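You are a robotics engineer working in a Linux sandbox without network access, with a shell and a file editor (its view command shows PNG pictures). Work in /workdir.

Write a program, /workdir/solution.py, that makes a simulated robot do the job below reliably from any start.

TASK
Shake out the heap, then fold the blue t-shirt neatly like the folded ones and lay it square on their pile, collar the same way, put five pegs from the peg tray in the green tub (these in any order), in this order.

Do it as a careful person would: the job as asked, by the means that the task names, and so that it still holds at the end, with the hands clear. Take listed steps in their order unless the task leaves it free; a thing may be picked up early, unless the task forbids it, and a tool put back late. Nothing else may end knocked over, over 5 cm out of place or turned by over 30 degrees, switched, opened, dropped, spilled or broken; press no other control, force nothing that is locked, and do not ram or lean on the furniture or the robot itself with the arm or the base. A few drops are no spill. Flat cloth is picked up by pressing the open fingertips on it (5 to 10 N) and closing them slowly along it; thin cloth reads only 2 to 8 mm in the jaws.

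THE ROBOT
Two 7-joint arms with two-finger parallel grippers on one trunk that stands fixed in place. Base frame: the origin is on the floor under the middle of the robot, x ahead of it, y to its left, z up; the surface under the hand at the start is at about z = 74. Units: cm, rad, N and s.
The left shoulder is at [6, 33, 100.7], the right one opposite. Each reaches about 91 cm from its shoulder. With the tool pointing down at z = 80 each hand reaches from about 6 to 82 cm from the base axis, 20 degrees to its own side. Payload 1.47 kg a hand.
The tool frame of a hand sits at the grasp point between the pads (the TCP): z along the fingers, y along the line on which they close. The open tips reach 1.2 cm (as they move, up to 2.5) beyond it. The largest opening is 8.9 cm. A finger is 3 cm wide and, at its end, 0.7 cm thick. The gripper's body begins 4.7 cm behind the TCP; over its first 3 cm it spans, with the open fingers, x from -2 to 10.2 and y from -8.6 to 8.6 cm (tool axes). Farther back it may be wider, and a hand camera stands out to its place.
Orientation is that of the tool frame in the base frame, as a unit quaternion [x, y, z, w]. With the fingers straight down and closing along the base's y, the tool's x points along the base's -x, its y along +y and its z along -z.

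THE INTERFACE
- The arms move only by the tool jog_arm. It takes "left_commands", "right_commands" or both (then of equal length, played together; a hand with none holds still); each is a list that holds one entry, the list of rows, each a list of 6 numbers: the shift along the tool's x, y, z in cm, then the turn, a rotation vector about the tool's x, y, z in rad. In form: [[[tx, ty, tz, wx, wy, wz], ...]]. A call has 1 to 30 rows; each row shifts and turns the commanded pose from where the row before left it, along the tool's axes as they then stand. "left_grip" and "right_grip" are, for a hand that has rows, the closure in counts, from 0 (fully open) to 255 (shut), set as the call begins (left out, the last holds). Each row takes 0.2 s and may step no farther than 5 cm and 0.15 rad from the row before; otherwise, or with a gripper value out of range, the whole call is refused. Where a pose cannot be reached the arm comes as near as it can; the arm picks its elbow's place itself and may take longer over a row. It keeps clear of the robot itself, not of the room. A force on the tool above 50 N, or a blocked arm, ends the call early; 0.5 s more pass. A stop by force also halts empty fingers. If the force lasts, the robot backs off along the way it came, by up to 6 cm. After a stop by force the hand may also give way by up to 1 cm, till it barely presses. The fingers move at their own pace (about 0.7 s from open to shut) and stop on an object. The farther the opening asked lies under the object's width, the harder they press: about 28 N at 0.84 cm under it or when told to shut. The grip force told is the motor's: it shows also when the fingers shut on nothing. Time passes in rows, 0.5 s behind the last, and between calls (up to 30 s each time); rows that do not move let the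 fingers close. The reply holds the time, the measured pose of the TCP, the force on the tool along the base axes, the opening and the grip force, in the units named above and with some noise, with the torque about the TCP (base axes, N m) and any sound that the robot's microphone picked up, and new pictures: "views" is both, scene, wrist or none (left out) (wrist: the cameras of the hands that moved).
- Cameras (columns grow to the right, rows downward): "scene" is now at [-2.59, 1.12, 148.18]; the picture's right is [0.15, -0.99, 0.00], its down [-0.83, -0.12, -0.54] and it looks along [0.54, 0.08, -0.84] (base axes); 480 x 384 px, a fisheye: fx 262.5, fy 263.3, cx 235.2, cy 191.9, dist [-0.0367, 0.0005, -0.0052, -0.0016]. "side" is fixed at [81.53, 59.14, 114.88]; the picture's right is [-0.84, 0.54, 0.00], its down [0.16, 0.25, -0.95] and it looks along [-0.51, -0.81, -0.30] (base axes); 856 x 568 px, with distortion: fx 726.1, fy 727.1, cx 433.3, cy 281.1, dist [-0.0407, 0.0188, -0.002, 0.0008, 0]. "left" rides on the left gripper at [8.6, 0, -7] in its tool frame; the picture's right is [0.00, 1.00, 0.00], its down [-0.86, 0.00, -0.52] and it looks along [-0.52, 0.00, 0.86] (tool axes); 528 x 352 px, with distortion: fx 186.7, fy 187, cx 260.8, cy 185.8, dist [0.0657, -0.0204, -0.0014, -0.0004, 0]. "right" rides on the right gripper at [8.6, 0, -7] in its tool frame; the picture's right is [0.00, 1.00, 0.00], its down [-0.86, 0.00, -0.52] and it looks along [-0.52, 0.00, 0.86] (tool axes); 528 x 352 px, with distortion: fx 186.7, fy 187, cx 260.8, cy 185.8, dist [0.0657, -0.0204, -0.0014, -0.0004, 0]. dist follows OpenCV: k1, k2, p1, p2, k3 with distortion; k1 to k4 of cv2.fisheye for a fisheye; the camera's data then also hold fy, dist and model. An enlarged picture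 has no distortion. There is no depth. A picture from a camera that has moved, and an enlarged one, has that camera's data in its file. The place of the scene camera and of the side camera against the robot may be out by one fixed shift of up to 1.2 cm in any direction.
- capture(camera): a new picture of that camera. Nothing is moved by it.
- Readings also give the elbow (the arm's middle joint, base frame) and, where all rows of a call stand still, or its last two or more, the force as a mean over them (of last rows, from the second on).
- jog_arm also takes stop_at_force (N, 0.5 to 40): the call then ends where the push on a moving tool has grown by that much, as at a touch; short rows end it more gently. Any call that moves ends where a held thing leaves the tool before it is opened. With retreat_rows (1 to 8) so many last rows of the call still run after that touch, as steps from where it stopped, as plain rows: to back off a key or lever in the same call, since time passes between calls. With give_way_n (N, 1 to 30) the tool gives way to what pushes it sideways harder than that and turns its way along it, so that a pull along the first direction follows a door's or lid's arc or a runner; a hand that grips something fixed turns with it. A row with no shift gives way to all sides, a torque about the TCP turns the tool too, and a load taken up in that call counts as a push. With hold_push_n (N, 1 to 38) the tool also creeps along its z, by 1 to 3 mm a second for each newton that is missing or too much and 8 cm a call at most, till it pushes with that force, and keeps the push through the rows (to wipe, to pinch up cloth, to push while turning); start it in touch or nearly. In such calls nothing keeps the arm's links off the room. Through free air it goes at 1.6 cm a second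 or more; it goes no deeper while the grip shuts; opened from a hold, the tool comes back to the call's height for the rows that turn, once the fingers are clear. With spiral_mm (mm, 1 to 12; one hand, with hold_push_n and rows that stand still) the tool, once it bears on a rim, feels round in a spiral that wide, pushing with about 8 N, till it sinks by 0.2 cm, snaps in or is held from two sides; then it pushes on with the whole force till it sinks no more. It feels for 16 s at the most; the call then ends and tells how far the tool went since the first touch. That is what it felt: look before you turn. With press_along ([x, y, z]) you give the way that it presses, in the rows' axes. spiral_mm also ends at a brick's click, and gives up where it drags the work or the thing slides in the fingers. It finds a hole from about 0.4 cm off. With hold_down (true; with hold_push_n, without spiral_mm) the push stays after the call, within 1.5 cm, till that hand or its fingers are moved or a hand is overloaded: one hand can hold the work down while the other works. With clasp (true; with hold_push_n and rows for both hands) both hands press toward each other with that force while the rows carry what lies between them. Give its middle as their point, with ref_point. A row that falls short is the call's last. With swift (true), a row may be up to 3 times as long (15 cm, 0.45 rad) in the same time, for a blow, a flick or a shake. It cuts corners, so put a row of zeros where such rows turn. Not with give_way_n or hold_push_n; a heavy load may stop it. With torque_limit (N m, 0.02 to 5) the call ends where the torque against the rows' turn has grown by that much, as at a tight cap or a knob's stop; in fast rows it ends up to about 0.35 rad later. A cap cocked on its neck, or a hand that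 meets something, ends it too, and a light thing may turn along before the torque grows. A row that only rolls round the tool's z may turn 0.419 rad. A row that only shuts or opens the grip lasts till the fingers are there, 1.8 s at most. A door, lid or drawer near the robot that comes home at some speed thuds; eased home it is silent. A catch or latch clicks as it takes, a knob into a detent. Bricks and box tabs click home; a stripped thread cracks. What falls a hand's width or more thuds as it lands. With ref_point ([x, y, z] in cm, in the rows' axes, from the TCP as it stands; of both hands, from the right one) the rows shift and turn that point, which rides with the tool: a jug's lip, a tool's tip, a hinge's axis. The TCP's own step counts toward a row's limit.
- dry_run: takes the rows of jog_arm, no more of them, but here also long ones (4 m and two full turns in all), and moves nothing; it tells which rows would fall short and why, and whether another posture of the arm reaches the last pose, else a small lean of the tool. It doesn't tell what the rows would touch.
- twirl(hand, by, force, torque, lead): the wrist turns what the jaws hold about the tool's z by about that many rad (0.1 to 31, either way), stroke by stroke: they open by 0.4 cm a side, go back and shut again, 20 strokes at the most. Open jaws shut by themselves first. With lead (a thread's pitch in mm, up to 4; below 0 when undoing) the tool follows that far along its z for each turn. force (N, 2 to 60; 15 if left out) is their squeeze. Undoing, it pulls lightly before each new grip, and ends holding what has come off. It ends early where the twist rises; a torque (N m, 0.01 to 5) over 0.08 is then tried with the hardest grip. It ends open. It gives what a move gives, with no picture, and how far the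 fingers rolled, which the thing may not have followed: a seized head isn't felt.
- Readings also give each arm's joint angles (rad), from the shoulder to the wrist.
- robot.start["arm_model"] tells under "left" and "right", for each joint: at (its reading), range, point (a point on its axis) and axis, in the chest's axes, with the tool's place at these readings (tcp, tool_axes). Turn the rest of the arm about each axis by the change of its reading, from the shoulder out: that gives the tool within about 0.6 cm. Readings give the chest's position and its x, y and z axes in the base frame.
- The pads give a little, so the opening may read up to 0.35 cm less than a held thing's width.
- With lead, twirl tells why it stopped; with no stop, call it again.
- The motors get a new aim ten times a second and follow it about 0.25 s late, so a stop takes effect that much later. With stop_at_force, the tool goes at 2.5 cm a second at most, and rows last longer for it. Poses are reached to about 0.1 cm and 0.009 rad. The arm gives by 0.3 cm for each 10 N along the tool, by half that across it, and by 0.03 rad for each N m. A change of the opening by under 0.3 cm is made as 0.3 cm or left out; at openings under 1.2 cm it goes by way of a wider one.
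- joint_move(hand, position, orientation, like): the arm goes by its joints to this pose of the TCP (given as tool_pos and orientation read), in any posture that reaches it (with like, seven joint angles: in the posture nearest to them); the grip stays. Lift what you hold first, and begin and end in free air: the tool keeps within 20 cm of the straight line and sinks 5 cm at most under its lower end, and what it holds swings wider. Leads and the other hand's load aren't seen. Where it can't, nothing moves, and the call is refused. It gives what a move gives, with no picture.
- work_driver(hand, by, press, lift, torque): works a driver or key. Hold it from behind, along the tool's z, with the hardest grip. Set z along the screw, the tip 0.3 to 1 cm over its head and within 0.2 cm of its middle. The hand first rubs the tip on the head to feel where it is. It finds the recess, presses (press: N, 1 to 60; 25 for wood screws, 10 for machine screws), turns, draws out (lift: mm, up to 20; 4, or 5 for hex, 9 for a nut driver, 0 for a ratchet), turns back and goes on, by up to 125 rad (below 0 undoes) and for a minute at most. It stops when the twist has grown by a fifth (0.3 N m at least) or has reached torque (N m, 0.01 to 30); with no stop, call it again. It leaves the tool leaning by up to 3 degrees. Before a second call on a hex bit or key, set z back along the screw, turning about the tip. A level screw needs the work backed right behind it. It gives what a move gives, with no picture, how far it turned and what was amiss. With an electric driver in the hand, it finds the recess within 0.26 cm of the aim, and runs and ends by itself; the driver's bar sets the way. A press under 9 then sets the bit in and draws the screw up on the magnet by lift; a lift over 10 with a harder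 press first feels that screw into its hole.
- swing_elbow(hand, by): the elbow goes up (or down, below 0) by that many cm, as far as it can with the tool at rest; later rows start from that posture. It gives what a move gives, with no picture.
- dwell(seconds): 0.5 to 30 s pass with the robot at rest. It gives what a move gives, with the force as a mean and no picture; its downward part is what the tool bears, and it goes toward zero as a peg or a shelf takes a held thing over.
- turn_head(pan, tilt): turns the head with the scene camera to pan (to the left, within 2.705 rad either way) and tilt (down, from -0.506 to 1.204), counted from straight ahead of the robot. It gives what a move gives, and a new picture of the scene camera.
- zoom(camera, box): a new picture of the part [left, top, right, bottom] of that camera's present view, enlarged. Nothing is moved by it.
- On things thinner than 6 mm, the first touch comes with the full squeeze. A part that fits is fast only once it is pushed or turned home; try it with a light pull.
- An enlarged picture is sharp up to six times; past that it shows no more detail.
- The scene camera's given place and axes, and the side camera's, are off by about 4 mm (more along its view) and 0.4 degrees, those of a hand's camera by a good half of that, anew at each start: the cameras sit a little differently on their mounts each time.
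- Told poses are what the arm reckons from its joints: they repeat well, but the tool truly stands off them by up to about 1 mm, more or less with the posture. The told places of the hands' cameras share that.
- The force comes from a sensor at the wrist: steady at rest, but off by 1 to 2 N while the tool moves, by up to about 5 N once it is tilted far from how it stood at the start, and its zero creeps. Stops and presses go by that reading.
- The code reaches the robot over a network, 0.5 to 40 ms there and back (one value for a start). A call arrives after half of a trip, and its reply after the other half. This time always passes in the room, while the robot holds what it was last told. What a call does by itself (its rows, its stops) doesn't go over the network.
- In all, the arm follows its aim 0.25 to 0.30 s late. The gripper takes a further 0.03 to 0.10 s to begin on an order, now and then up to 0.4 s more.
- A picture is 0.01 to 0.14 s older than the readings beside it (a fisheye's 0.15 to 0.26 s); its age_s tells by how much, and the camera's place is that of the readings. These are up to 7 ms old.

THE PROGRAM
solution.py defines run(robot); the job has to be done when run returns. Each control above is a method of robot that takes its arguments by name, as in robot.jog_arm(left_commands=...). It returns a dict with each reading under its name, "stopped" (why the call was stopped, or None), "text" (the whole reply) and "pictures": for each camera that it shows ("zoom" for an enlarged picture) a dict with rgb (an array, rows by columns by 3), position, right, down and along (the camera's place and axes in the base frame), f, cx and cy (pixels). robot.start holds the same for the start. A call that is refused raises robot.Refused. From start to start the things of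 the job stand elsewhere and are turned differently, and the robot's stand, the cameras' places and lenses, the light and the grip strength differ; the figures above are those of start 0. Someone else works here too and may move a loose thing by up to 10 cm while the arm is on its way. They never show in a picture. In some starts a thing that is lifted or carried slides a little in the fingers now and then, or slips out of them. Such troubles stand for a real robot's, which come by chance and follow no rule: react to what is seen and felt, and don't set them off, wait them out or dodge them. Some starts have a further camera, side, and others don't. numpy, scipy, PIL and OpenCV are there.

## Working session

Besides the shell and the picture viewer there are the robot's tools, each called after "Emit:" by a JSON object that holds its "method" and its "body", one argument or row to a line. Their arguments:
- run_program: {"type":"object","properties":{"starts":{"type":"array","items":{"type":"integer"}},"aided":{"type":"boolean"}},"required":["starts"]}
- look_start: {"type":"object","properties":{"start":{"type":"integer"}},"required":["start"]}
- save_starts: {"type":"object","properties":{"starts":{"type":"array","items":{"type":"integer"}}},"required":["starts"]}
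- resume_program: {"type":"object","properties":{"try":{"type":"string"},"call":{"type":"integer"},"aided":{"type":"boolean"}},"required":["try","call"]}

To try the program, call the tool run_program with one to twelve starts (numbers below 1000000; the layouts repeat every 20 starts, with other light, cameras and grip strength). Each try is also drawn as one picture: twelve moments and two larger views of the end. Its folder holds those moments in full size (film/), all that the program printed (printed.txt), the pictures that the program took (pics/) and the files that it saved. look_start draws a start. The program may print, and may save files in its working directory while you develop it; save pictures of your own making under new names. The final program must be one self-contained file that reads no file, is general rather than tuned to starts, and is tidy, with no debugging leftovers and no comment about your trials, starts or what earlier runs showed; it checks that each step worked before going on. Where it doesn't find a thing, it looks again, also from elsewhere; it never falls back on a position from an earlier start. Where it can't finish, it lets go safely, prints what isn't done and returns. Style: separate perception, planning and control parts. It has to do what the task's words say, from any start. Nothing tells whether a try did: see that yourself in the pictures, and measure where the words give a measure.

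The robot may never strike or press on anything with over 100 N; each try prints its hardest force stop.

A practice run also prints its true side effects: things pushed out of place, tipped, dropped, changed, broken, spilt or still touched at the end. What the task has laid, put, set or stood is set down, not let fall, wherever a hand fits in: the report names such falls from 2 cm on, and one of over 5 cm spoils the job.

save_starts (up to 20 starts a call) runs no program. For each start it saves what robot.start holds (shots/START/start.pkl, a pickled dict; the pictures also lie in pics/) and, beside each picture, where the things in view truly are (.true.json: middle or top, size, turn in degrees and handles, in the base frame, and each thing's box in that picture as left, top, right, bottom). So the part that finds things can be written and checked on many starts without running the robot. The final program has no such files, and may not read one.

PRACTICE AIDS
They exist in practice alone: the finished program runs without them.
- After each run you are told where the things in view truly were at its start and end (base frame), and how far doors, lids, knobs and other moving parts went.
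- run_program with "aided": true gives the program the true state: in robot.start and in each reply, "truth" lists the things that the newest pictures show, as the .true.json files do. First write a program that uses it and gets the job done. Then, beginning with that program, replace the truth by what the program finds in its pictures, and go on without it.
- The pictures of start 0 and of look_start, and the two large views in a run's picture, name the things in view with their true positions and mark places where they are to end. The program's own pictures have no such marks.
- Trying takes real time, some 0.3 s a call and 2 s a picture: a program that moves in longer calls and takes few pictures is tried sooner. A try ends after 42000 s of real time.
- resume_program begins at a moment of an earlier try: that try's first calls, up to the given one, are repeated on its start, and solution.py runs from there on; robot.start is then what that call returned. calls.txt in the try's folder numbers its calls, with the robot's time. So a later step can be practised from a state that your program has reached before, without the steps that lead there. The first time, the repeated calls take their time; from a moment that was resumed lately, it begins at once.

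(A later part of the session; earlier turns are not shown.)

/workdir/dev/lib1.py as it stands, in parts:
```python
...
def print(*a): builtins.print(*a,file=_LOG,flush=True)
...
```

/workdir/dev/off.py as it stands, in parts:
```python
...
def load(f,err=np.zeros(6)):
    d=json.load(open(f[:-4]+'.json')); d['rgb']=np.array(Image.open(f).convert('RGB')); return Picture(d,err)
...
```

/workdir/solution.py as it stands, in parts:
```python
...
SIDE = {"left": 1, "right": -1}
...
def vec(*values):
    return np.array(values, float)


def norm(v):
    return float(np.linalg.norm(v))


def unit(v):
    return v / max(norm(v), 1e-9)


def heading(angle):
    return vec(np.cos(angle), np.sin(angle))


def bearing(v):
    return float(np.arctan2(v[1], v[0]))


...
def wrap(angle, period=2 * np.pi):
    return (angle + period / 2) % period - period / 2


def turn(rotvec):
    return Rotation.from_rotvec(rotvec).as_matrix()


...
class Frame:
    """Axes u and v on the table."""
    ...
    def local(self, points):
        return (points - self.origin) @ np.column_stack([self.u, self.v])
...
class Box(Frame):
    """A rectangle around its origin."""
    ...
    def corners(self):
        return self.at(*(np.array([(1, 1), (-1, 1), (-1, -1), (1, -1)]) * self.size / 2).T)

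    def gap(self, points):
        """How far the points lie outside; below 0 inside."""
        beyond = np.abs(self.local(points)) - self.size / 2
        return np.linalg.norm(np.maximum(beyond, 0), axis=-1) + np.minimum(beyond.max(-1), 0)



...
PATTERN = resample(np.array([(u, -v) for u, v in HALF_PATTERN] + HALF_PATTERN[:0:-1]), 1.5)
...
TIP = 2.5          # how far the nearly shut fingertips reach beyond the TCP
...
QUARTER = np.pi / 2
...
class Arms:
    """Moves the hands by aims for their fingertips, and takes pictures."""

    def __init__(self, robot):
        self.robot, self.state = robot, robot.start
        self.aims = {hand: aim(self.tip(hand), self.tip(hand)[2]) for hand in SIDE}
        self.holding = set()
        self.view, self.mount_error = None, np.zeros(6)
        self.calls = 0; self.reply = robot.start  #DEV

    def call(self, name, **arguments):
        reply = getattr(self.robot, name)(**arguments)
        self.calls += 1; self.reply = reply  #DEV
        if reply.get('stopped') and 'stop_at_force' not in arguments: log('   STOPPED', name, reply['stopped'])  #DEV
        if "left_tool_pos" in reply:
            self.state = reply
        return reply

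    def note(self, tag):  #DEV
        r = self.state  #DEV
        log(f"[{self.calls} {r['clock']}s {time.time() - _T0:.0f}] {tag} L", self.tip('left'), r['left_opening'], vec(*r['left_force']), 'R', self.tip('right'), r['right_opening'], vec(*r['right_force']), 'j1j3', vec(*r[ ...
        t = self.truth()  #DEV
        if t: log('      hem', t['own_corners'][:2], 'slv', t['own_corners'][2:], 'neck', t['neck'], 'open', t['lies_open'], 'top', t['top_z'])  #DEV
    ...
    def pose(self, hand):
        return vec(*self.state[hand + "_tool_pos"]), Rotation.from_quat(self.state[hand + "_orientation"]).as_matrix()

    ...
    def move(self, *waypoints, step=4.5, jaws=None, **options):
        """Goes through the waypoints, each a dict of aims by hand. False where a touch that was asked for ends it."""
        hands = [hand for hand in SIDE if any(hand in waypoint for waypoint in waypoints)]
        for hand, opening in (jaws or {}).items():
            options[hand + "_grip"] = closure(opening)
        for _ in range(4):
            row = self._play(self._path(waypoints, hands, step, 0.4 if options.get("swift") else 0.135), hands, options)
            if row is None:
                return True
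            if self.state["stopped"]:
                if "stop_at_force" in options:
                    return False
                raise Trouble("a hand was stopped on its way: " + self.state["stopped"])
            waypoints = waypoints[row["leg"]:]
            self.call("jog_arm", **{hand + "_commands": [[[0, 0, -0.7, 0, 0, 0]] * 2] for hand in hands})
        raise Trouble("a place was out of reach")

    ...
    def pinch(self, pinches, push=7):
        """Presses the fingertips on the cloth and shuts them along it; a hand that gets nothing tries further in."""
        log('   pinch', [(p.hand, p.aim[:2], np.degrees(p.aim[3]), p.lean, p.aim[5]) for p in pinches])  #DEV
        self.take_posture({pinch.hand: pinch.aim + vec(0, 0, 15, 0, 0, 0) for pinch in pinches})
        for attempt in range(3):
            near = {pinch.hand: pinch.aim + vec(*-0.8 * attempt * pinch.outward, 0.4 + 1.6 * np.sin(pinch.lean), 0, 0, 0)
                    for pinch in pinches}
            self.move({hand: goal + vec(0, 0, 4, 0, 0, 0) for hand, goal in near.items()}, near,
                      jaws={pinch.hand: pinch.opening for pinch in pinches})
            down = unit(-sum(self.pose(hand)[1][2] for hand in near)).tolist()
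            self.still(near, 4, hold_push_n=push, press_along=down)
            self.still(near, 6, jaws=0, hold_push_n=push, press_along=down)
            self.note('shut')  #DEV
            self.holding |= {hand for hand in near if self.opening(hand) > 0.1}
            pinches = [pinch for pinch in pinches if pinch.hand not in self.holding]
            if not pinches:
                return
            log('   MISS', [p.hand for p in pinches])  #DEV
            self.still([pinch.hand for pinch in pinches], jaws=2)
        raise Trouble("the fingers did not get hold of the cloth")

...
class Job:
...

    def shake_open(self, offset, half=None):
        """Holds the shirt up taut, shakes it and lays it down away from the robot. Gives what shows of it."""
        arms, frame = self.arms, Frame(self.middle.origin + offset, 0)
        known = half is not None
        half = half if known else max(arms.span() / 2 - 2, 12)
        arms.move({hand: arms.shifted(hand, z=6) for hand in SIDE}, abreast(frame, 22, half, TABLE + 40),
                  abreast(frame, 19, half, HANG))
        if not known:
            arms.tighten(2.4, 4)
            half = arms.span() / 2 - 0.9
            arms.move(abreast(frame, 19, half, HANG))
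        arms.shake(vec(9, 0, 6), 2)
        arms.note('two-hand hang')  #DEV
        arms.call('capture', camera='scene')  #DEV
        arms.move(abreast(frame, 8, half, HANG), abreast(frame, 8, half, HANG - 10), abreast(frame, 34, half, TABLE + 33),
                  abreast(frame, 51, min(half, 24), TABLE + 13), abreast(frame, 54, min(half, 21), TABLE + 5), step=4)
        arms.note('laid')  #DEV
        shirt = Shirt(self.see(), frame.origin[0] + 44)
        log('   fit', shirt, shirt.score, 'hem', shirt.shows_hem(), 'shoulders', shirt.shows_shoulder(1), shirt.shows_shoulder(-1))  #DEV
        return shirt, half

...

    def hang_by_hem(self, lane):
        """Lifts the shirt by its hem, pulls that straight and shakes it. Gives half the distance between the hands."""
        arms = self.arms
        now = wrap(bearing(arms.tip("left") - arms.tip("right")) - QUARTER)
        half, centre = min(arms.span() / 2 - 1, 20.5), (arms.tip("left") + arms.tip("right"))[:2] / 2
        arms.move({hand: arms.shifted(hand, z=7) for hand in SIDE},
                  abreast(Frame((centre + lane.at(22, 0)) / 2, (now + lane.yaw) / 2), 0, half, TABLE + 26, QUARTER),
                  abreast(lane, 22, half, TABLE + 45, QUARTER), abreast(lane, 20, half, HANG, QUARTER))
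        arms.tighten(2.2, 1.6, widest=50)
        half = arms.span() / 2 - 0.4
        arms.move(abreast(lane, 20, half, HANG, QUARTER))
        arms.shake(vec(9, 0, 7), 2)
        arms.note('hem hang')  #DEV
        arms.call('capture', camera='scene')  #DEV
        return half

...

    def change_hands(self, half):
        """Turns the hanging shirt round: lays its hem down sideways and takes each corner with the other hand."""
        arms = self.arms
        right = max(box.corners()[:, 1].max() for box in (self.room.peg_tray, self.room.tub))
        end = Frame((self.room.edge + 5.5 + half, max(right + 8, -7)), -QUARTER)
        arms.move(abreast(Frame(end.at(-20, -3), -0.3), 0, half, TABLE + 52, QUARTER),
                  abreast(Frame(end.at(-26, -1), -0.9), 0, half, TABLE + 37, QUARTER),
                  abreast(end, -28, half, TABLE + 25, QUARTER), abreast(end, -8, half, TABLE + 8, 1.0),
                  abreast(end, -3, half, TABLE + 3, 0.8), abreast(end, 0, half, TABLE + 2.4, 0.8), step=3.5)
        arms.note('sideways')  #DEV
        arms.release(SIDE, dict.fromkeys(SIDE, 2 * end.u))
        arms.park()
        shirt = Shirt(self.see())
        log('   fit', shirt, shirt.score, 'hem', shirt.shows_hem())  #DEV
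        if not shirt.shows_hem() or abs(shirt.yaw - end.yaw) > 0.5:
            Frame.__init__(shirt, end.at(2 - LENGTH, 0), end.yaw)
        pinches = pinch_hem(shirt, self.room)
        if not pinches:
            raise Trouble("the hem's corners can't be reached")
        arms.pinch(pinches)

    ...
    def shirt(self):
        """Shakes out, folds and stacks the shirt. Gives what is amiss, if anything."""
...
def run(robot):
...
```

```bash
cd /workdir; sed -n 300,570p dev/src/f_job.py; cat dev/off.py dev/top.py dev/mont.py
```

```text
            log('   slack', flap.slack, 'tension', arms.tension())  #DEV
            if 1.0 < arms.tension() < 3.5:
                break
            flap.slack += 0.5 * np.sign(arms.tension() - 2)
            arms.move(flap.aims(0.55, max(0.55, rise)))
        self.turn_over(flap)
        arms.note('crossed')  #DEV
        return frame

    def see_folded(self, frame):
        """The partly folded shirt and its frame, from the collar to the middle of the crease."""
        cloth = self.see(TABLE + 1)
        frame = Frame(find_collar(cloth, frame), frame.yaw)
        length = np.nanmedian([cloth.reach(frame, 0, 1, v) for v in (-9, -5, 0, 5, 9)])
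        log('   folded', frame, 'length', length, [cloth.reach(frame, 0, 1, v) for v in (20, 12, 0, -12, -20)], 'left', [cloth.reach(frame, 1, 1, u) for u in range(4, 36, 5)], 'right', [cloth.reach(frame, 1, -1, u) for u in range(4, 36, 5)])  #DEV
        if not 28 < length < 44:
            raise Trouble("the shirt is not folded to its length")
        return cloth, frame, length

    def fold_side(self, frame, hand, half_width):
        """Folds one side in, with its sleeve."""
        arms, side = self.arms, SIDE[hand]
        cloth, frame, length = self.see_folded(frame)
        end = np.nanmin([cloth.reach(frame, 0, 1, side * 19), length + 3])
        pinches = [pinch_shoulder(OTHER[hand], side, frame, cloth, self.room, 28, opening=4.4, lean=0.65),
                   pinch_side(hand, side, frame, cloth, self.room, np.arange(end - 2.4, end - 9, -0.5),
                              yaw=frame.yaw, opening=4.4, z=TABLE + 0.3)]
        arms.pinch(pinches)
        crease = Frame(frame.at(0, side * half_width), frame.yaw + side * QUARTER)
        flap = Flap(crease, pinches, sorted((-side * 7, -side * (length - 2))), 2)
        arms.move(flap.aims(0.8, 0.4), step=2.2)
        self.turn_over(flap)
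        arms.note('side ' + hand)  #DEV
        return frame

    def fold(self, shirt):
        length, width = self.room.pile.size + ROOM_TO_SPARE
        frame = self.fold_across(shirt, length)
        for hand in ("right", "left"):
            frame = self.fold_side(frame, hand, width / 2)
        return frame

    # stacking

    def see_packet(self, frame):
        """The folded shirt, with its frame along the middle between its sides."""
        cloth, frame, length = self.see_folded(frame)
        along = np.arange(9, length - 3, 2.0)
        left, right = (np.array([cloth.reach(frame, 1, side, u) for u in along]) for side in (1, -1))
        seen = (left > 8) & (right > 8)
        if seen.sum() < 4 or np.median((left + right)[seen]) > self.room.pile.size[1] + 6:
            raise Trouble("the shirt is not folded to its width")
        slope, offset = np.polyfit(along[seen], (left - right)[seen] / 2, 1)
        return cloth, Frame(frame.at(0, offset), frame.yaw + slope), length

    def slide_tray(self, to):
        """Slides the linen tray, with its pile, by the middle of its right rim."""
        arms, room = self.arms, self.room
        tray = room.tray
        rim = lambda centre, z: {"left": aim(centre - tray.v * (tray.size[1] / 2 - 0.05 + 0.25 * (z - TABLE - 0.55)),
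                                             z, tray.yaw, 0, 0.25)}
        arms.take_posture(rim(tray.origin, TABLE + 15))
        arms.move(rim(tray.origin, TABLE + 3.5), jaws={"left": 2.3})
        arms.move(rim(tray.origin, TABLE + 0.55), step=2, stop_at_force=5)
        arms.still(["left"], jaws=0)
        arms.note('rim')  #DEV
        held = 0.25 < arms.opening("left") < 1.1 and arms.tip("left")[2] < TABLE + 1
        if held:
            arms.move(rim(to, TABLE + 0.55), step=1.5)
            shift = to - tray.origin
            room.tray, room.pile = Box(to, tray.yaw, tray.size), Box(room.pile.origin + shift, room.pile.yaw, room.pile.size)
        arms.still(["left"], jaws=2.3)
        arms.move(rim(room.tray.origin, TABLE + 14))
        return held

    def draw_aside(self, frame, shift):
        """Slides the folded shirt to the right by its edge."""
        arms = self.arms
        cloth, frame, length = self.see_packet(frame)
        arms.pinch([pinch_side("left", -1, frame, cloth, self.room, np.arange(8, 15), opening=5.4, lean=0.65),
                    pinch_side("right", -1, frame, cloth, self.room, np.arange(length - 4, length - 10, -1),
                               yaw=frame.yaw, opening=5.4)])
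        arms.move({hand: arms.shifted(hand, (0, -1), 0.8) for hand in SIDE},
                  {hand: arms.shifted(hand, (0, -shift), 0.8) for hand in SIDE}, step=1.5)
        arms.release(SIDE, dict.fromkeys(SIDE, vec(0, -1)), 3)
        arms.park()
        arms.note('drawn aside')  #DEV
        return Frame(frame.origin + [0, -shift], frame.yaw)

    def bring_pile(self, frame):
        """Brings the pile to where both hands reach it, beside the folded shirt."""
        room = self.room
        to = vec(min(room.edge + 18, room.tray.origin[0]), min(42.5, room.tray.origin[1]))
        cloth, frame, _ = self.see_packet(frame)
        crowding = 4 - Box(to, room.tray.yaw, room.tray.size).gap(cloth.points).min()
        if crowding > 1:
            frame = self.draw_aside(frame, crowding + 0.5)
        for _ in range(3):
            room.pile, room.tray = self.see_pile(room.pile, room.top)
            log('   pile', room.pile, 'tray', room.tray)  #DEV
            if norm(room.tray.origin - to) < 1.5:
                return frame
            if norm(room.tray.origin - self.tray_home.origin) < 12 and not self.tray_moved:
                self.tray_home = room.tray
            self.tray_moved |= self.slide_tray(to)
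        raise Trouble("the linen tray did not come along")

    def stack(self, frame):
        """Lifts the folded shirt by its crease and lays it on the pile, collar first, which turns its front up."""
        arms, room = self.arms, self.room
        frame = self.bring_pile(frame)
        arms.park()
        cloth, frame, length = self.see_packet(frame)
        grips = {hand: side * (cloth.reach(frame, 1, side, length - 4) - 2.3) for hand, side in SIDE.items()}
        ends = {hand: cloth.reach(frame, 0, 1, v, 1.5) for hand, v in grips.items()}
        if np.isnan([*grips.values(), *ends.values()]).any():
            raise Trouble("the folded shirt is not in sight")
        arms.pinch([Pinch(hand, frame.at(ends[hand] - 1.4, grips[hand]), frame.u, frame.yaw + side * QUARTER, 6.5,
                          z=TABLE + 0.8) for hand, side in SIDE.items()])
        if min(arms.opening(hand) for hand in SIDE) < 0.45: log('   THIN GRIP')  #DEV

        def hold(base, u, z, tilt=0.0, skew=0.0):
            return {hand: aim(base.at(u + skew * (ends[hand] - length), grips[hand] - side * 0.2), z,
                              base.yaw + side * QUARTER, 0, side * tilt) for hand, side in SIDE.items()}

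        arms.move(hold(frame, length - 2.5, TABLE + 7, skew=1), hold(frame, length - 14, room.top + length + 4), step=2.5)
        arms.note('packet hang')  #DEV
        pile, top = room.pile, room.top
        far, near = pile.size[0] / 2 + 0.5, -length / 2 + 1.2
        arms.move(hold(pile, far, top + length + 3), step=3)
        arms.still(SIDE, 3)
        arms.note('above'); arms.call('capture', camera='scene')  #DEV
        arms.move(hold(pile, far - 0.5, top + length - 2.5), hold(pile, far - 7.5, top + length - 6.5), step=2)
        arms.note('touch'); arms.call('capture', camera='scene')  #DEV
        arms.move(hold(pile, near + 4.5, top + 8, 0.2), hold(pile, near, top + 2, 0.4, 1), step=2)
        arms.note('laid'); arms.call('capture', camera='scene')  #DEV
        arms.release(SIDE, opening=3.2)
        arms.move({hand: arms.shifted(hand, -3 * pile.u, 4) for hand in SIDE}, step=2)
        arms.park(["right"])

    def check_stack(self):
        """How far the edges of the shirt on the pile are from the pile's, at most."""
        arms, pile = self.arms, self.room.pile
        arms.take_posture({"left": aim(pile.at(7, 0), self.room.top + 32, pile.yaw)})
        arms.still(["left"], jaws=8)
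        stack = find_pile(arms.capture("left"), self.room.top + 1.5, window(pile.origin, 32))
        arms.zoom(Box(pile.origin, 0, (50, 46)).corners()); arms.note('stacked'); log(arms.truth(), [t for t in arms.reply.get('truth', []) if 'folded' in t['name']][:1])  #DEV
        try: arms.call('capture', camera='side')  #DEV
        except arms.robot.Refused: pass  #DEV
        if not stack:
            return np.inf
        local = pile.local(stack.outline)
        off = np.r_[local.max(0) - pile.size / 2, -local.min(0) - pile.size / 2]
        log('   STACK far,left,near,right', off, stack)  #DEV
        return np.abs(off).max()

    def return_tray(self):
        for _ in range(3):
            if not self.tray_moved:
                return
            self.tray_moved = not self.slide_tray(self.tray_home.origin)
        self.arms.park()

    # pegs

    def loose_peg(self, picture, box):
        """Of the pegs that are not in the tub, the one nearest to the middle of a window."""
        pegs = [peg for peg in find_pegs(picture, box, 0.1 if box[1] - box[0] < 50 else 0.2)
                if self.room.tub.gap(peg.origin) > 0]
        return min(pegs, key=lambda peg: norm(peg.origin - [np.mean(box[:2]), np.mean(box[2:])]), default=None)

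    def move_peg(self, guess, slot):
        """Puts the loose peg that is nearest to a guess in the tub. Tells whether it got there."""
        arms, room = self.arms, self.room
        peg = self.home_in("right", self.loose_peg, "a peg", guess, TABLE + 12, tolerance=1.2)[0]
        arms.move({"right": aim(peg.origin, TABLE + 3.5, peg.yaw)}, jaws={"right": 3.2})
        arms.move({"right": aim(peg.origin, TABLE + 0.8, peg.yaw)}, step=1.5, stop_at_force=6)
        if arms.tip("right")[2] < TABLE + 1.6:
            arms.still(["right"], jaws=0.8)
        arms.note('peg')  #DEV
        if not 1.1 < arms.opening("right") < 2.3:
            arms.still(["right"], jaws=3.2)
            return False
        arms.holding.add("right")
        room.tub = self.home_in("right", find_tub, "the tub", room.tub, TABLE + 13)[0]
        place = lambda z: {"right": aim(room.tub.at(0, slot), z, room.tub.yaw)}
        arms.move(place(TABLE + 5))
        arms.move(place(TABLE + 0.8), step=1.5, stop_at_force=3)
        arrived = arms.opening("right") > 1.1
        arms.note('in tub')  #DEV
        arms.release(["right"], opening=2.6)
        arms.lift(["right"])
        return arrived

    def put_pegs(self):
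        """Gives the number of pegs that are in the tub."""
        done = 0
        for _ in range(3 * PEGS):
            if done == PEGS:
                break
            tray = self.room.peg_tray
            guess = Box(tray.at(0, 8 - 4 * done), tray.yaw, (7, 2))
            try:
                done += self.move_peg(guess, (-2.6, 2.6, 0, -1.3, 1.3)[done])
            except Trouble:
                log('TROUBLE peg', sys.exc_info()[1])  #DEV
                self.let_go()
        self.arms.park()
        return done

    # the whole

    def let_go(self):
        """Sets down what the hands still hold, in the middle of the table, and puts them aside."""
        arms = self.arms
        for _ in range(3):
            try:
                arms.holding = {hand for hand in arms.holding if 0.1 < arms.opening(hand) < 2.3}
                empty = set(SIDE) - arms.holding
                if empty:
                    arms.release(empty, opening=3)
                    arms.park(empty)
                if any(arms.tip(hand)[2] > TABLE + 4 for hand in arms.holding):
                    half = min(arms.span() / 2, 14) if len(arms.holding) == 2 else 0
                    z = max(arms.tip(hand)[2] for hand in arms.holding)
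                    for u, height in ((22, max(z, TABLE + 20)), (40, TABLE + 16), (44, TABLE + 3)):
                        aims = abreast(self.middle, u, half, height)
                        arms.move({hand: np.r_[aims[hand][:3], arms.aims[hand][3], 0, 0] for hand in arms.holding})
                if arms.holding:
                    arms.release(arms.holding, opening=3)
                return arms.park()
            except Trouble:
                log('TROUBLE let_go', sys.exc_info()[1])  #DEV
                continue

    def shirt(self):
        """Shakes out, folds and stacks the shirt. Gives what is amiss, if anything."""
        amiss = None
        for _ in range(3):
            if time.time() - _T0 > 4500: break  #DEV
            try:
                self.return_tray()
                self.arms.park()
                self.stack(self.fold(self.spread()))
                self.check_stack()
                return None
            except Trouble as trouble:
                amiss = str(trouble)
                log('TROUBLE', amiss); self.arms.note('trouble'); self.arms.call('capture', camera='scene')  #DEV
                self.let_go()
        return amiss


def run(robot):
    job = Job(robot)
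    try:
        job.survey()
        amiss = job.shirt()
        job.return_tray()
        if amiss:
            print("Not done: the shirt is not on the pile and the pegs are not in the tub, as", amiss)
        elif job.put_pegs() < PEGS:
            print("Not done: not all pegs are in the tub")
    except Trouble as trouble:
        job.let_go()
        print("Not done:", trouble)
    except Exception:  #DEV
        import traceback; log(traceback.format_exc()); print(traceback.format_exc())  #DEV
    job.arms.note('end')  #DEV
import json,sys,glob
from PIL import Image
exec(open('/workdir/dev/src/a_head.py').read().replace("open('log.txt', 'w')","sys.stdout"))
for _f in ('b_cam','c_see','d_plan'):
    try: exec(open(f'/workdir/dev/src/{_f}.py').read())
    except FileNotFoundError: pass
def load(f,err=np.zeros(6)):
    d=json.load(open(f[:-4]+'.json')); d['rgb']=np.array(Image.open(f).convert('RGB')); return Picture(d,err)
def show(rgb,f='/workdir/tmp/a.png'): Image.fromarray(rgb).save(f)
# usage: top.py z x0 x1 y0 y1 res cols files...
import sys; sys.path.insert(0,'/workdir/dev')
import cam,cv2,numpy as np
z,x0,x1,y0,y1,res=map(float,sys.argv[1:7]); cols=int(sys.argv[7]); ims=[]
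for f in sys.argv[8:]:
    im=cam.topview(cam.load(f),z,x0,x1,y0,y1,res); im=(255*(im/255.)**0.75).astype(np.uint8)
    cv2.putText(im,f.split('/')[-3][:3]+'s'+f.split('/')[-3].split('start')[-1]+' '+f.split('/')[-1][:3],(30,im.shape[0]-6),0,0.45,(0,0,255),1); ims.append(im)
while len(ims)%cols: ims.append(ims[0]*0)
cv2.imwrite('/workdir/tmp/a.png',np.vstack([np.hstack(ims[i:i+cols]) for i in range(0,len(ims),cols)]))
import sys,cv2,numpy as np,glob
# mont.py cols cellw files...
cols=int(sys.argv[1]); w=int(sys.argv[2]); fs=sys.argv[3:]
ims=[]
for f in fs:
    im=cv2.imread(f)
    if im is None: continue
    im=cv2.resize(im,(w,int(im.shape[0]*w/im.shape[1])),interpolation=cv2.INTER_AREA)
    p=f.split('/'); cv2.putText(im,(p[-3].replace('_start','s')+' ' if len(p)>2 else '')+p[-1][:-4],(3,12),0,0.4,(0,255,255),1); ims.append(im)
rows=[]
for i in range(0,len(ims),cols):
    g=ims[i:i+cols]; h=max(x.shape[0] for x in g); R=np.zeros((h,w*cols,3),np.uint8)
    for j,x in enumerate(g): R[:x.shape[0],j*w:j*w+w]=x
    rows.append(R)
cv2.imwrite('/workdir/tmp/a.png',np.vstack(rows))
```

```bash
cd /workdir; cat > dev/fake.py <<'EOF'
# kinematic fake robot with painted pictures: only to catch typos / logic slips
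import sys,pickle,os,inspect
os.chdir('/workdir/tmp')
exec(open('/workdir/solution.py').read().replace("open('log.txt', 'w')","sys.stdout"))
from matplotlib_free import inside
class Fake:
    class Refused(Exception): pass
    def __init__(s,n):
        s.start=pickle.load(open(f'/workdir/shots/{n}/start.pkl','rb')); s.st={k:v for k,v in s.start.items() if k not in('pictures','truth')}
        s.P={h:[vec(*s.st[h+'_tool_pos']),Rotation.from_quat(s.st[h+'_orientation']).as_matrix()] for h in SIDE}
        s.pile=Box((52,56),0.05,(34,27)); s.tray=Box((52,56),0.05,(34,39)); s.pt=Box((55,-38),0.1,(15,21)); s.tub=Box((36,-40),0.1,(12,15))
        s.pegs=[Box(s.pt.at(0,8-4*i),0.1,(7.4,1.6)) for i in range(5)]
        s.cloth=Box((50,5),0.3,(26,22)).corners(); s.rows=0; s.lays=0; s.shirt=None; s.stacked=False
    def stack(s): return [f.function for f in inspect.stack()]
    def reply(s,pics={},stopped=None):
        for h in SIDE:
            s.st[h+'_tool_pos']=s.P[h][0].tolist(); s.st[h+'_orientation']=Rotation.from_matrix(s.P[h][1]).as_quat().tolist()
            s.st[h+'_elbow']=[5,45*SIDE[h],125]
        sp=norm(s.tip('left')-s.tip('right')); ac=unit(s.tip('left')-s.tip('right')); S=s.stack()
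        lim=46 if 'hang_by_hem' in S else 64 if 'stretch' in S else 60 if 'shake_open' in S else 41
        f=max(0,sp-lim)*0.8; s.st['left_force']=(-ac*f).tolist(); s.st['right_force']=(ac*f).tolist()
        s.st['clock']=round(s.st['clock'],1)
        return dict(s.st,pictures=pics,stopped=stopped,text='')
    def tip(s,h): return s.P[h][0]+TIP*s.P[h][1][:,2]
    def jog_arm(s,**a):
        S=s.stack(); stopped=None; n=set()
        assert set(a)<= {'left_commands','right_commands','left_grip','right_grip','stop_at_force','hold_push_n','press_along','swift','views'},a
        json.dumps(a)
        for h in SIDE:
            if h+'_grip' in a:
                assert h+'_commands' in a,('grip without rows',h); g=a[h+'_grip']; assert 0<=g<=255
                o=float(np.interp(g,[0,100,120,140,245,255],[8.87,5.4,4.75,4,0.1,0]))
                if o<1:
                    o=1.56 if 'move_peg' in S else 0.5 if 'slide_tray' in S else 0 if 'survey' in S else 0.5
                    if 'move_peg' in S: s.pegs.sort(key=lambda p:norm(p.origin-s.tip(h)[:2])); print('   FAKE peg off',s.pegs[0].local(s.tip(h)[:2])); s.pegs.pop(0)
                s.st[h+'_opening']=o
            if h+'_commands' in a:
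                rows=a[h+'_commands'][0]; n.add(len(rows)); assert 1<=len(rows)<=30
                for r in rows:
                    k=3 if a.get('swift') else 1
                    assert norm(r[:3])<=5*k and norm(r[3:])<=0.15*k,r
                    d=s.P[h][1]@vec(*r[:3]); s.P[h][0]=s.P[h][0]+d; s.P[h][1]=s.P[h][1]@turn(r[3:])
                    if 'slide_tray' in S and s.st[h+'_opening']<1: s.tray.origin+=d[:2]; s.pile.origin+=d[:2]
                    if 'survey' in S and s.tip(h)[2]<78.4: s.P[h][0][2]+=78.4-s.tip(h)[2]; stopped='force'; break
        assert len(n)==1; s.st['clock']+=0.2*n.pop()+0.5
        return s.reply(stopped=stopped)
    def joint_move(s,hand,position,orientation,like):
        s.P[hand]=[vec(*position),Rotation.from_quat(orientation).as_matrix()]; s.st[hand+'_joint angles']=like; s.st['clock']+=2.5
        return s.reply()
    def script(s):
        S=s.stack(); mid=(s.tip('left')+s.tip('right'))[:2]/2
        if 'trail' in S: s.cloth=Box((50,8),0.1,(50,16)).corners()
        elif 'shake_open' in S:
            s.lays+=1
            s.cloth=Frame((30,-10),0.8).at(*PATTERN.T) if s.lays==1 else Frame((100,10),np.pi).at(*PATTERN.T)
            if s.lays==1: s.cloth=Frame((30,8),0.1).at(*PATTERN.T)*[1,1]; s.cloth=s.cloth[s.cloth[:,0]<76]
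        elif 'lay_out' in S:
            yaw=wrap(bearing(s.tip('left')-s.tip('right'))-QUARTER); s.shirt=Frame(mid-66*heading(yaw)-[2,0],yaw); s.cloth=s.shirt.at(*PATTERN.T)
        elif 'change_hands' in S: s.cloth=Frame(mid+[0,66],-QUARTER).at(*PATTERN.T)
        elif 'turn_over' in S or 'see_folded' in S:
            p=PATTERN.copy(); p[:,0]=np.minimum(p[:,0],35.6)
            if 'turn_over' in S and 'fold_side' in S: s.folds=getattr(s,'folds',0)+1
            k=getattr(s,'folds',0)
            if k>0: p[:,1]=np.maximum(p[:,1],-13.9)
            if k>1: p[:,1]=np.minimum(p[:,1],13.9)
            s.cloth=s.shirt.at(*p.T)
        elif 'fold_across' in S: s.shirt=Frame(s.shirt.at(1.5,0),s.shirt.yaw); s.cloth=s.shirt.at(*PATTERN.T)
        elif 'check_stack' in S: s.cloth=None
    def render(s,place,axes,f,w,h):
        s.script()
        X,Y=np.meshgrid(np.arange(w)-w/2,np.arange(h)-h/2); D=np.stack([X/f,Y/f,np.ones_like(X)],-1)@axes
        at=lambda z:(place+D*((z-place[2])/np.minimum(D[...,2:],-1e-3)))[...,:2]
        im=np.full((h,w,3),(200,200,200),np.uint8); im[at(74)[...,0]<24]=(90,90,90)
        for b,z,c in [(s.tray,75.2,(205,200,170)),(s.pt,75.2,(205,200,170))]: im[b.gap(at(z))<0]=c
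        if s.cloth is not None: im[inside(s.cloth,at(74.6))]=(50,80,150)
        for b,z,c in [(s.pile,78.1,(50,80,150)),(s.tub,80,(60,150,70))]+[(p,75.8,(220,120,40)) for p in s.pegs]: im[b.gap(at(z))<0]=c
        return dict(rgb=im,position=place.tolist(),right=axes[0].tolist(),down=axes[1].tolist(),along=axes[2].tolist(),f=f,cx=w/2,cy=h/2)
    def head(s):
        return vec(-2.6,1.1,148.2),(turn([0,0,0.15])@turn([0,0.8,0])@np.array([[0,-1,0],[0,0,-1],[1,0,0.]]).T).T
    def turn_head(s,pan,tilt): return s.reply({'scene':s.render(*s.head(),150,480,384)})
    def zoom(s,camera,box):
        assert box[2]>box[0] and box[3]>box[1]; p,A=s.head()
        d=unit(vec(((box[0]+box[2])/2-240)/150,((box[1]+box[3])/2-192)/150,1)@A); r=unit(np.cross(d,[0,0,1]))
        return s.reply({'zoom':s.render(p,np.array([r,np.cross(d,r),d]),150*560/max(box[2]-box[0],box[3]-box[1]),640,560)})
    def capture(s,camera):
        if camera=='side': raise s.Refused()
        if camera=='scene': return s.reply()
        p,R=s.P[camera]
        return s.reply({camera:s.render(p+R@vec(8.6,0,-7),np.array([[0,1,0],[-0.86,0,-0.52],[-0.52,0,0.86]])@R.T,187,528,352)})
F=Fake(13)
if len(sys.argv)>1:
    _c=[0.04]
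    def scoop_contrast(*a): return _c.pop() if _c else 0.0
run(F); print('rows',F.st['clock'])
EOF
cat > tmp/matplotlib_free.py <<'EOF'
import cv2,numpy as np
def inside(poly,pts):
    m=np.zeros((1600,2000),np.uint8); cv2.fillPoly(m,[((poly+[20,100])*10)[:,::-1].round().astype(np.int32)],1)
    q=((pts+[20,100])*10).astype(np.float32); return cv2.remap(m,q[...,1].copy(),q[...,0].copy(),cv2.INTER_NEAREST)>0
EOF
time PYTHONPATH=/workdir/tmp python3 dev/fake.py 2>&1 | cut -c1-230 | tail -150
```

```text
Traceback (most recent call last):
  File "/workdir/dev/fake.py", line 4, in <module>
    exec(open('/workdir/solution.py').read().replace("open('log.txt', 'w')","sys.stdout"))
    ~~~~^^^^^^^^^^^^^^^^^^^^^^^^^^^^^^^^^^^^^^^^^^^^^^^^^^^^^^^^^^^^^^^^^^^^^^^^^^^^^^^^^^
  File "<string>", line 5, in <module>
ModuleNotFoundError: No module named 'cv2'
real	0m0.104s
user	0m0.073s
sys	0m0.019s
```

```bash
cd /workdir; echo $PYTHONPATH; sed -i "s#^os.chdir('/workdir/tmp')#os.chdir('/workdir/tmp'); sys.path.append('/workdir/tmp')#" dev/fake.py; time python3 dev/fake.py 2>&1 | cut -c1-230 | tail -150
```

```text
survey edge 24.0 top 78.4 pile <[52. 56.] 2.9 [34.1 27.2]> tray <[52. 56.] 0.0 [36.1 36.9]> pegs <[ 55. -38.] 2.9 [15.  21.2]> tub <[ 35.9 -40. ] 5.7 [12.  15.1]> middle <[24.   5.2] 0.0 > lane <[25.5  3. ] 0.0 >
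   anchors [array([ 0. , -0.1,  0. ]), array([0., 0., 0.])] [-0.1  0.   0.1] [0. 0. 0.]
   pinch [['left', array([36.1, 10.8]), -118.44, 0.0, 0.07]]
[27 29.4s 5] shut L [36.1 10.8 74.6] 0.5 [ 0.9 -6.8  4.3] R [ 42. -32. 102.] 8.88 [-0.9  6.8 -4.3] j1j3 [0.3 0.3] [0. 0.]
[30 39.3s 6] hang L [ 43.    9.3 152. ] 0.5 [ -0.3 -12.1 -14.7] R [ 42. -32. 102.] 8.88 [ 0.3 12.1 14.7] j1j3 [0.3 0.3] [0. 0.]
[32 46.7s 6] trailed L [76.  15.2 79. ] 0.5 [ -9.4 -13.    6.3] R [ 42. -32. 102.] 8.88 [ 9.4 13.  -6.3] j1j3 [0.3 0.3] [0. 0.]
   pinch [['right', array([26.3, 12. ]), -6.53, 0.0, -0.07]]
[37 53.5s 6] shut L [76.  15.2 79. ] 0.5 [-7.2 -0.5 -0.6] R [26.3 12.  74.6] 0.5 [7.2 0.5 0.6] j1j3 [0.3 0.3] [0.5 0.7]
[42 64.6s 6] hang L [ 42.  48. 102.] 2.44 [  0.3 -15.   16. ] R [ 43.    1.2 152. ] 0.5 [ -0.3  15.  -16. ] j1j3 [-0.2 -0.2] [0.5 0.7]
[43 71.1s 6] trailed L [ 42.  48. 102.] 2.44 [ 10.5 -16.3  -7.1] R [76.  -4.8 79. ] 0.5 [-10.5  16.3   7.1] j1j3 [-0.2 -0.2] [0.5 0.7]
   pinch [['left', array([29.6, 15.8]), 10.85, 0.0, 0.07]]
[48 77.9s 7] shut L [29.6 15.8 74.6] 0.5 [ 7.2 -3.2  0.7] R [76.  -4.8 79. ] 0.5 [-7.2  3.2 -0.7] j1j3 [0.3 0.3] [0.5 0.7]
   span 50.91 pull 0.0 slack 0.0
   span 54.91 pull 0.0 slack 0.0
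   span 58.91 pull 0.0 slack 0.0
   span 62.91 pull 4.66 slack 0.0
[56 91.3s 7] two-hand hang L [ 43.   35.8 143.5] 0.5 [-0.  -0.9 -0. ] R [ 43.  -25.3 143.5] 0.5 [0.  0.9 0. ] j1j3 [0.3 0.3] [0.5 0.7]
[59 98.7s 7] laid L [78.  26.2 79. ] 0.5 [ 0. -0.  0.] R [ 78.  -15.7  79. ] 0.5 [-0.  0. -0.] j1j3 [0.3 0.3] [0.5 0.7]
   fit <[30.   8.3] 5.4 > 126.0 hem False shoulders True True
   next sleeve left
   pinch [['left', array([38.9, 34. ]), 58.97, 0.0, -0.07]]
[66 107.1s 8] shut L [38.9 34.  74.6] 0.5 [ 11.  -14.1   1.2] R [ 78.  -15.7  79. ] 0.5 [-11.   14.1  -1.2] j1j3 [-0. -0.] [0.5 0.7]
   span 63.4 pull 5.44 slack 0.0
[71 117.2s 8] two-hand hang L [ 43.   36.  143.5] 0.5 [ 0.  -1.3 -0. ] R [ 43.  -25.6 143.5] 0.5 [-0.   1.3  0. ] j1j3 [-0. -0.] [0.5 0.7]
[74 124.6s 8] laid L [78.  26.2 79. ] 0.5 [ 0. -0.  0.] R [ 78.  -15.7  79. ] 0.5 [-0.  0. -0.] j1j3 [-0. -0.] [0.5 0.7]
   fit <[99.8  9.8] 179.9 > 120.0 hem True shoulders False False
   pinch [['left', array([33.1, 32. ]), -135.13, 0.0, 0.07], ['right', array([ 33.1, -12. ]), 134.87, 0.0, -0.07]]
[82 135.5s 9] shut L [33.1 32.  74.6] 0.5 [ 0.  -2.4 -0. ] R [ 33.1 -12.   74.6] 0.5 [-0.   2.4  0. ] j1j3 [ 0. -0.] [0.3 0.3]
   span 42.6 pull 0.0 slack 0.0
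   span 44.2 pull 0.0 slack 0.0
   span 45.8 pull 0.0 slack 0.0
   span 47.4 pull 2.24 slack 0.0
[90 149.5s 9] hem hang L [ 45.5  26.3 143.5] 0.5 [ 0.  -0.5 -0. ] R [ 45.5 -20.3 143.5] 0.5 [-0.   0.5  0. ] j1j3 [ 0. -0.] [0.3 0.3]
[93 158.7s 9] hem lay L [90.2 26.3 76.6] 0.5 [-0.  -4.5 -0. ] R [ 90.2 -20.3  76.6] 0.5 [0.  4.5 0. ] j1j3 [ 0. -0.] [0.3 0.3]
   fit <[22.2  2.9] 0.1 > 184.5 neck 1.0 shoulders True True
   FACING 0.0 truth front None
   pinch [['left', array([37. , 34.1]), 50.65, 0.0, -0.07], ['right', array([ 37.7, -29. ]), -52.37, 0.0, 0.07]]
[106 175.5s 11] shut L [37.  34.1 74.6] 0.5 [ 0. -0. -0.] R [ 37.7 -29.   74.6] 0.5 [-0.  0.  0.] j1j3 [-0. -0.] [0.1 0. ]
   span 63.58 pull 0.0 slack 0.0
   span 65.38 pull 2.21 slack 0.0
[110 179.9s 12] taut L [37.  35.2 79.6] 0.5 [ 0.  -1.1 -0. ] R [ 37.8 -30.1  79.6] 0.5 [-0.   1.1  0. ] j1j3 [-0. -0.] [0.1 0. ]
[117 188.1s 13] stretched L [ 42.  48. 102.] 2.44 [ -0.  -31.2  -0. ] R [ 42. -32. 102.] 2.44 [ 0.  31.2  0. ] j1j3 [-0.2 -0.2] [0. 0.]
   fit <[22.2  3.1] -0.1 > 247.5 sleeves [34.41, 34.71]
   pinch [['left', array([87.7, 25.4]), -0.12, 0.49, -0.03], ['right', array([ 87.6, -19.4]), 0.64, 0.52, -0.01]]
[122 197.4s 13] shut L [87.7 25.4 75.4] 0.5 [-0. -3.  0.] R [ 87.6 -19.4  75.4] 0.5 [ 0.  3. -0.] j1j3 [0.1 0. ] [0.1 0.1]
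[125 199.6s 13] drawn in L [86.8 23.6 87. ] 0.5 [-0.  -0.1  0. ] R [ 86.7 -17.5  87. ] 0.5 [ 0.   0.1 -0. ] j1j3 [0.1 0. ] [0.1 0.1]
   rise 0.41 collar <[23.9  2.9] -0.1 >
[127 200.5s 14] drawn in L [86.8 23.6 91.5] 0.5 [-0.  -0.1  0. ] R [ 86.7 -17.5  91.5] 0.5 [ 0.   0.1 -0. ] j1j3 [0.1 0. ] [0.1 0.1]
   rise 0.56 collar <[25.5  2.9] -0.1 >
   slack 1.8 tension 0.25
   slack 1.3 tension 1.85
   beyond [-0.7 -0.7 -0.7 -0.7 -0.7 -0.7 -0.7 -0.7 -0.7 -0.7 -0.7 -0.8 -0.8 -0.8 -0.8 -0.8 -0.8 -0.8 -0.8]
   overshoot {'left': -0.78, 'right': -0.73} further {'left': -9, 'right': -9} tension 1.85
[139 219.2s 14] crossed L [ 42.  48. 102.] 2.25 [ -0.  -31.2  -0. ] R [ 42. -32. 102.] 2.25 [ 0.  31.2  0. ] j1j3 [-0.2 -0.2] [0. 0.]
   folded <[25.4  3. ] -0.1 > length 35.13 [35.09, 35.09, 35.13, 35.15, 35.18] left [18.37, 26.33, 32.67, 33.97, 30.98, 23.33, 23.34] right [18.14, 25.63, 32.42, 33.89, 30.88, 23.17, 23.15]
   pinch [['left', array([ 37.1, -24.3]), -53.8, 0.65, 0.19], ['right', array([ 58.1, -19.3]), -0.12, 0.0, 0.07]]
[145 228.5s 15] shut L [ 37.1 -24.3  75.6] 0.5 [ 0.  0. -0.] R [ 58.1 -19.3  74.7] 0.5 [-0. -0.  0.] j1j3 [0.5 0.6] [0.1 0.1]
   beyond [-0.3 -0.3 -0.3 -0.4 -0.4 -0.4 -0.4 -0.4 -0.4 -0.4 -0.4 -0.4 -0.4 -0.4]
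   overshoot {'left': -0.35, 'right': -0.38} further {'left': -2, 'right': -2} tension 0.0
[154 242.9s 16] side right L [ 42.  48. 102.] 2.25 [ -0.  -31.2  -0. ] R [ 42. -32. 102.] 2.25 [ 0.  31.2  0. ] j1j3 [-0.2 -0.2] [0. 0.]
   folded <[25.4  3. ] -0.1 > length 35.13 [35.09, 35.09, 35.13, 35.15, nan] left [18.37, 26.32, 32.67, 33.95, 30.96, 23.32, 23.33] right [13.73, 13.73, 13.72, 13.71, 13.69, 13.68, 13.67]
   pinch [['right', array([37.1, 30.5]), 55.27, 0.65, -0.2], ['left', array([58.1, 25.3]), -0.12, 0.0, -0.07]]
[160 252.2s 16] shut L [58.1 25.3 74.7] 0.5 [-0.  0.  0.] R [37.1 30.5 75.6] 0.5 [ 0. -0. -0.] j1j3 [0.1 0.1] [0.7 0.6]
   beyond [-0.2 -0.2 -0.2 -0.2 -0.2 -0.2 -0.3 -0.3 -0.3 -0.3 -0.3 -0.3 -0.3 -0.3]
   overshoot {'right': -0.26, 'left': -0.24} further {'left': -2, 'right': -2} tension 0.0
[169 266.6s 17] side left L [ 42.  48. 102.] 2.25 [ -0.  -31.2  -0. ] R [ 42. -32. 102.] 2.25 [ 0.  31.2  0. ] j1j3 [-0.2 -0.2] [0. 0.]
   folded <[25.4  3. ] -0.1 > length 35.13 [nan, 35.09, 35.13, 35.15, nan] left [13.77, 13.78, 13.79, 13.8, 13.81, 13.82, 13.83] right [13.73, 13.73, 13.72, 13.71, 13.7, 13.69, 13.67]
   pile <[52. 56.] 2.9 [34.1 27.2]> tray <[52. 56.] -0.0 [36.1 36.9]>
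[176 274.3s 18] rim L [52.  37.6 74.5] 0.5 [ -3.6 -25.4  10. ] R [ 42. -32. 102.] 2.25 [  3.6  25.4 -10. ] j1j3 [0.  0.1] [0. 0.]
   pile <[41.9 42.5] 2.9 [34.2 27.4]> tray <[41.9 42.5] 5.7 [36.2 37.1]>
   folded <[25.4  3. ] -0.0 > length 35.12 [nan, 35.12, 35.13, 35.13, nan] left [13.76, 13.76, 13.76, 13.76, 13.76, 13.76, 13.76] right [13.74, 13.74, 13.74, 13.74, 13.74, 13.74, 13.74]
   pinch [['left', array([59.1, 14.4]), 90.0, 0.0, 0.07], ['right', array([59.1, -8.4]), -90.0, 0.0, -0.07]]
[188 293.5s 19] shut L [59.1 14.4 75.2] 0.5 [ 0. -0. -0.] R [59.1 -8.4 75.2] 0.5 [-0.  0.  0.] j1j3 [0.2 0.2] [0.2 0.2]
[189 297.8s 19] packet hang L [ 46.5  14.2 117.5] 0.5 [-0. -0. -0.] R [ 46.5  -8.2 117.5] 0.5 [0. 0. 0.] j1j3 [0.2 0.2] [0.2 0.2]
[191 302.4s 19] above L [ 58.9  54.6 116.5] 0.5 [ 0. -0. -0.] R [ 60.   32.2 116.5] 0.5 [-0.  0.  0.] j1j3 [0.2 0.2] [0.2 0.2]
[193 304.5s 19] touch L [ 51.4  54.3 107. ] 0.5 [ 0. -0. -0.] R [ 52.5  31.8 107. ] 0.5 [-0.  0.  0.] j1j3 [0.2 0.2] [0.2 0.2]
[195 309.0s 19] laid L [25.  52.9 80.4] 0.5 [ 0. -0. -0.] R [26.1 30.5 80.4] 0.5 [-0.  0.  0.] j1j3 [0.2 0.2] [0.2 0.2]
[205 317.9s 20] stacked L [ 48.9  42.9 110.4] 8.0 [ -2.5 -27.4  -3.1] R [ 42. -32. 102.] 3.22 [ 2.5 27.4  3.1] j1j3 [-0.1 -0.1] [0. 0.]
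None []
   STACK far,left,near,right [-0.1 -0.6 -1.6 -0.7] <[42.7 42.6] 2.9 [32.5 26.1]>
[209 323.1s 20] rim L [43.8 24.1 74.5] 0.5 [ -0.5 -15.4   7.5] R [ 42. -32. 102.] 3.22 [ 0.5 15.4 -7.5] j1j3 [0.2 0.3] [0. 0.]
   FAKE peg off [-0. -0.]
[217 333.0s 20] peg L [54.2 34.2 88. ] 2.37 [  0.  -19.3  -4. ] R [ 54.2 -30.   74.8] 1.56 [-0.  19.3  4. ] j1j3 [0.2 0.3] [0. 0.]
[222 337.6s 20] in tub L [54.2 34.2 88. ] 2.37 [ -7.  -29.9  -5.1] R [ 36.3 -42.6  74.8] 1.56 [ 7.  29.9  5.1] j1j3 [0.2 0.3] [0. 0.]
   FAKE peg off [-0. -0.]
[229 344.4s 21] peg L [54.2 34.2 88. ] 2.37 [  0.1 -22.4  -4.3] R [ 54.6 -34.   74.8] 1.56 [-0.1 22.4  4.3] j1j3 [0.2 0.3] [-0. -0.]
[234 349.0s 21] in tub L [54.2 34.2 88. ] 2.37 [ -6.7 -26.   -4.8] R [ 35.7 -37.4  74.8] 1.56 [ 6.7 26.   4.8] j1j3 [0.2 0.3] [-0. -0.]
   FAKE peg off [ 0. -0.]
[241 355.8s 21] peg L [54.2 34.2 88. ] 2.37 [  0.3 -25.5  -4.7] R [ 55.  -38.   74.8] 1.56 [-0.3 25.5  4.7] j1j3 [0.2 0.3] [-0.  -0.1]
[246 360.4s 21] in tub L [54.2 34.2 88. ] 2.37 [ -6.8 -28.   -5. ] R [ 36.  -40.   74.8] 1.56 [ 6.8 28.   5. ] j1j3 [0.2 0.3] [-0.  -0.1]
   FAKE peg off [-0. -0.]
[253 367.2s 21] peg L [54.2 34.2 88. ] 2.37 [  0.5 -28.7  -5. ] R [ 55.4 -42.   74.8] 1.56 [-0.5 28.7  5. ] j1j3 [0.2 0.3] [-0.1 -0.1]
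[258 371.8s 22] in tub L [54.2 34.2 88. ] 2.37 [ -6.9 -29.   -5.1] R [ 36.1 -41.3  74.8] 1.56 [ 6.9 29.   5.1] j1j3 [0.2 0.3] [-0.1 -0.1]
   FAKE peg off [-0. -0.]
[265 378.6s 22] peg L [54.2 34.2 88. ] 2.37 [  0.6 -31.8  -5.2] R [ 55.8 -46.   74.8] 1.56 [-0.6 31.8  5.2] j1j3 [0.2 0.3] [-0.1 -0.1]
[270 383.2s 22] in tub L [54.2 34.2 88. ] 2.37 [ -6.8 -27.   -4.9] R [ 35.9 -38.7  74.8] 1.56 [ 6.8 27.   4.9] j1j3 [0.2 0.3] [-0.1 -0.1]
[274 390.0s 22] end L [ 42.  48. 102.] 2.37 [ -0.  -31.2  -0. ] R [ 42. -32. 102.] 2.66 [ 0.  31.2  0. ] j1j3 [-0.2 -0.2] [0. 0.]
rows 390.0
real	0m23.166s
user	0m21.036s
sys	0m1.712s
```

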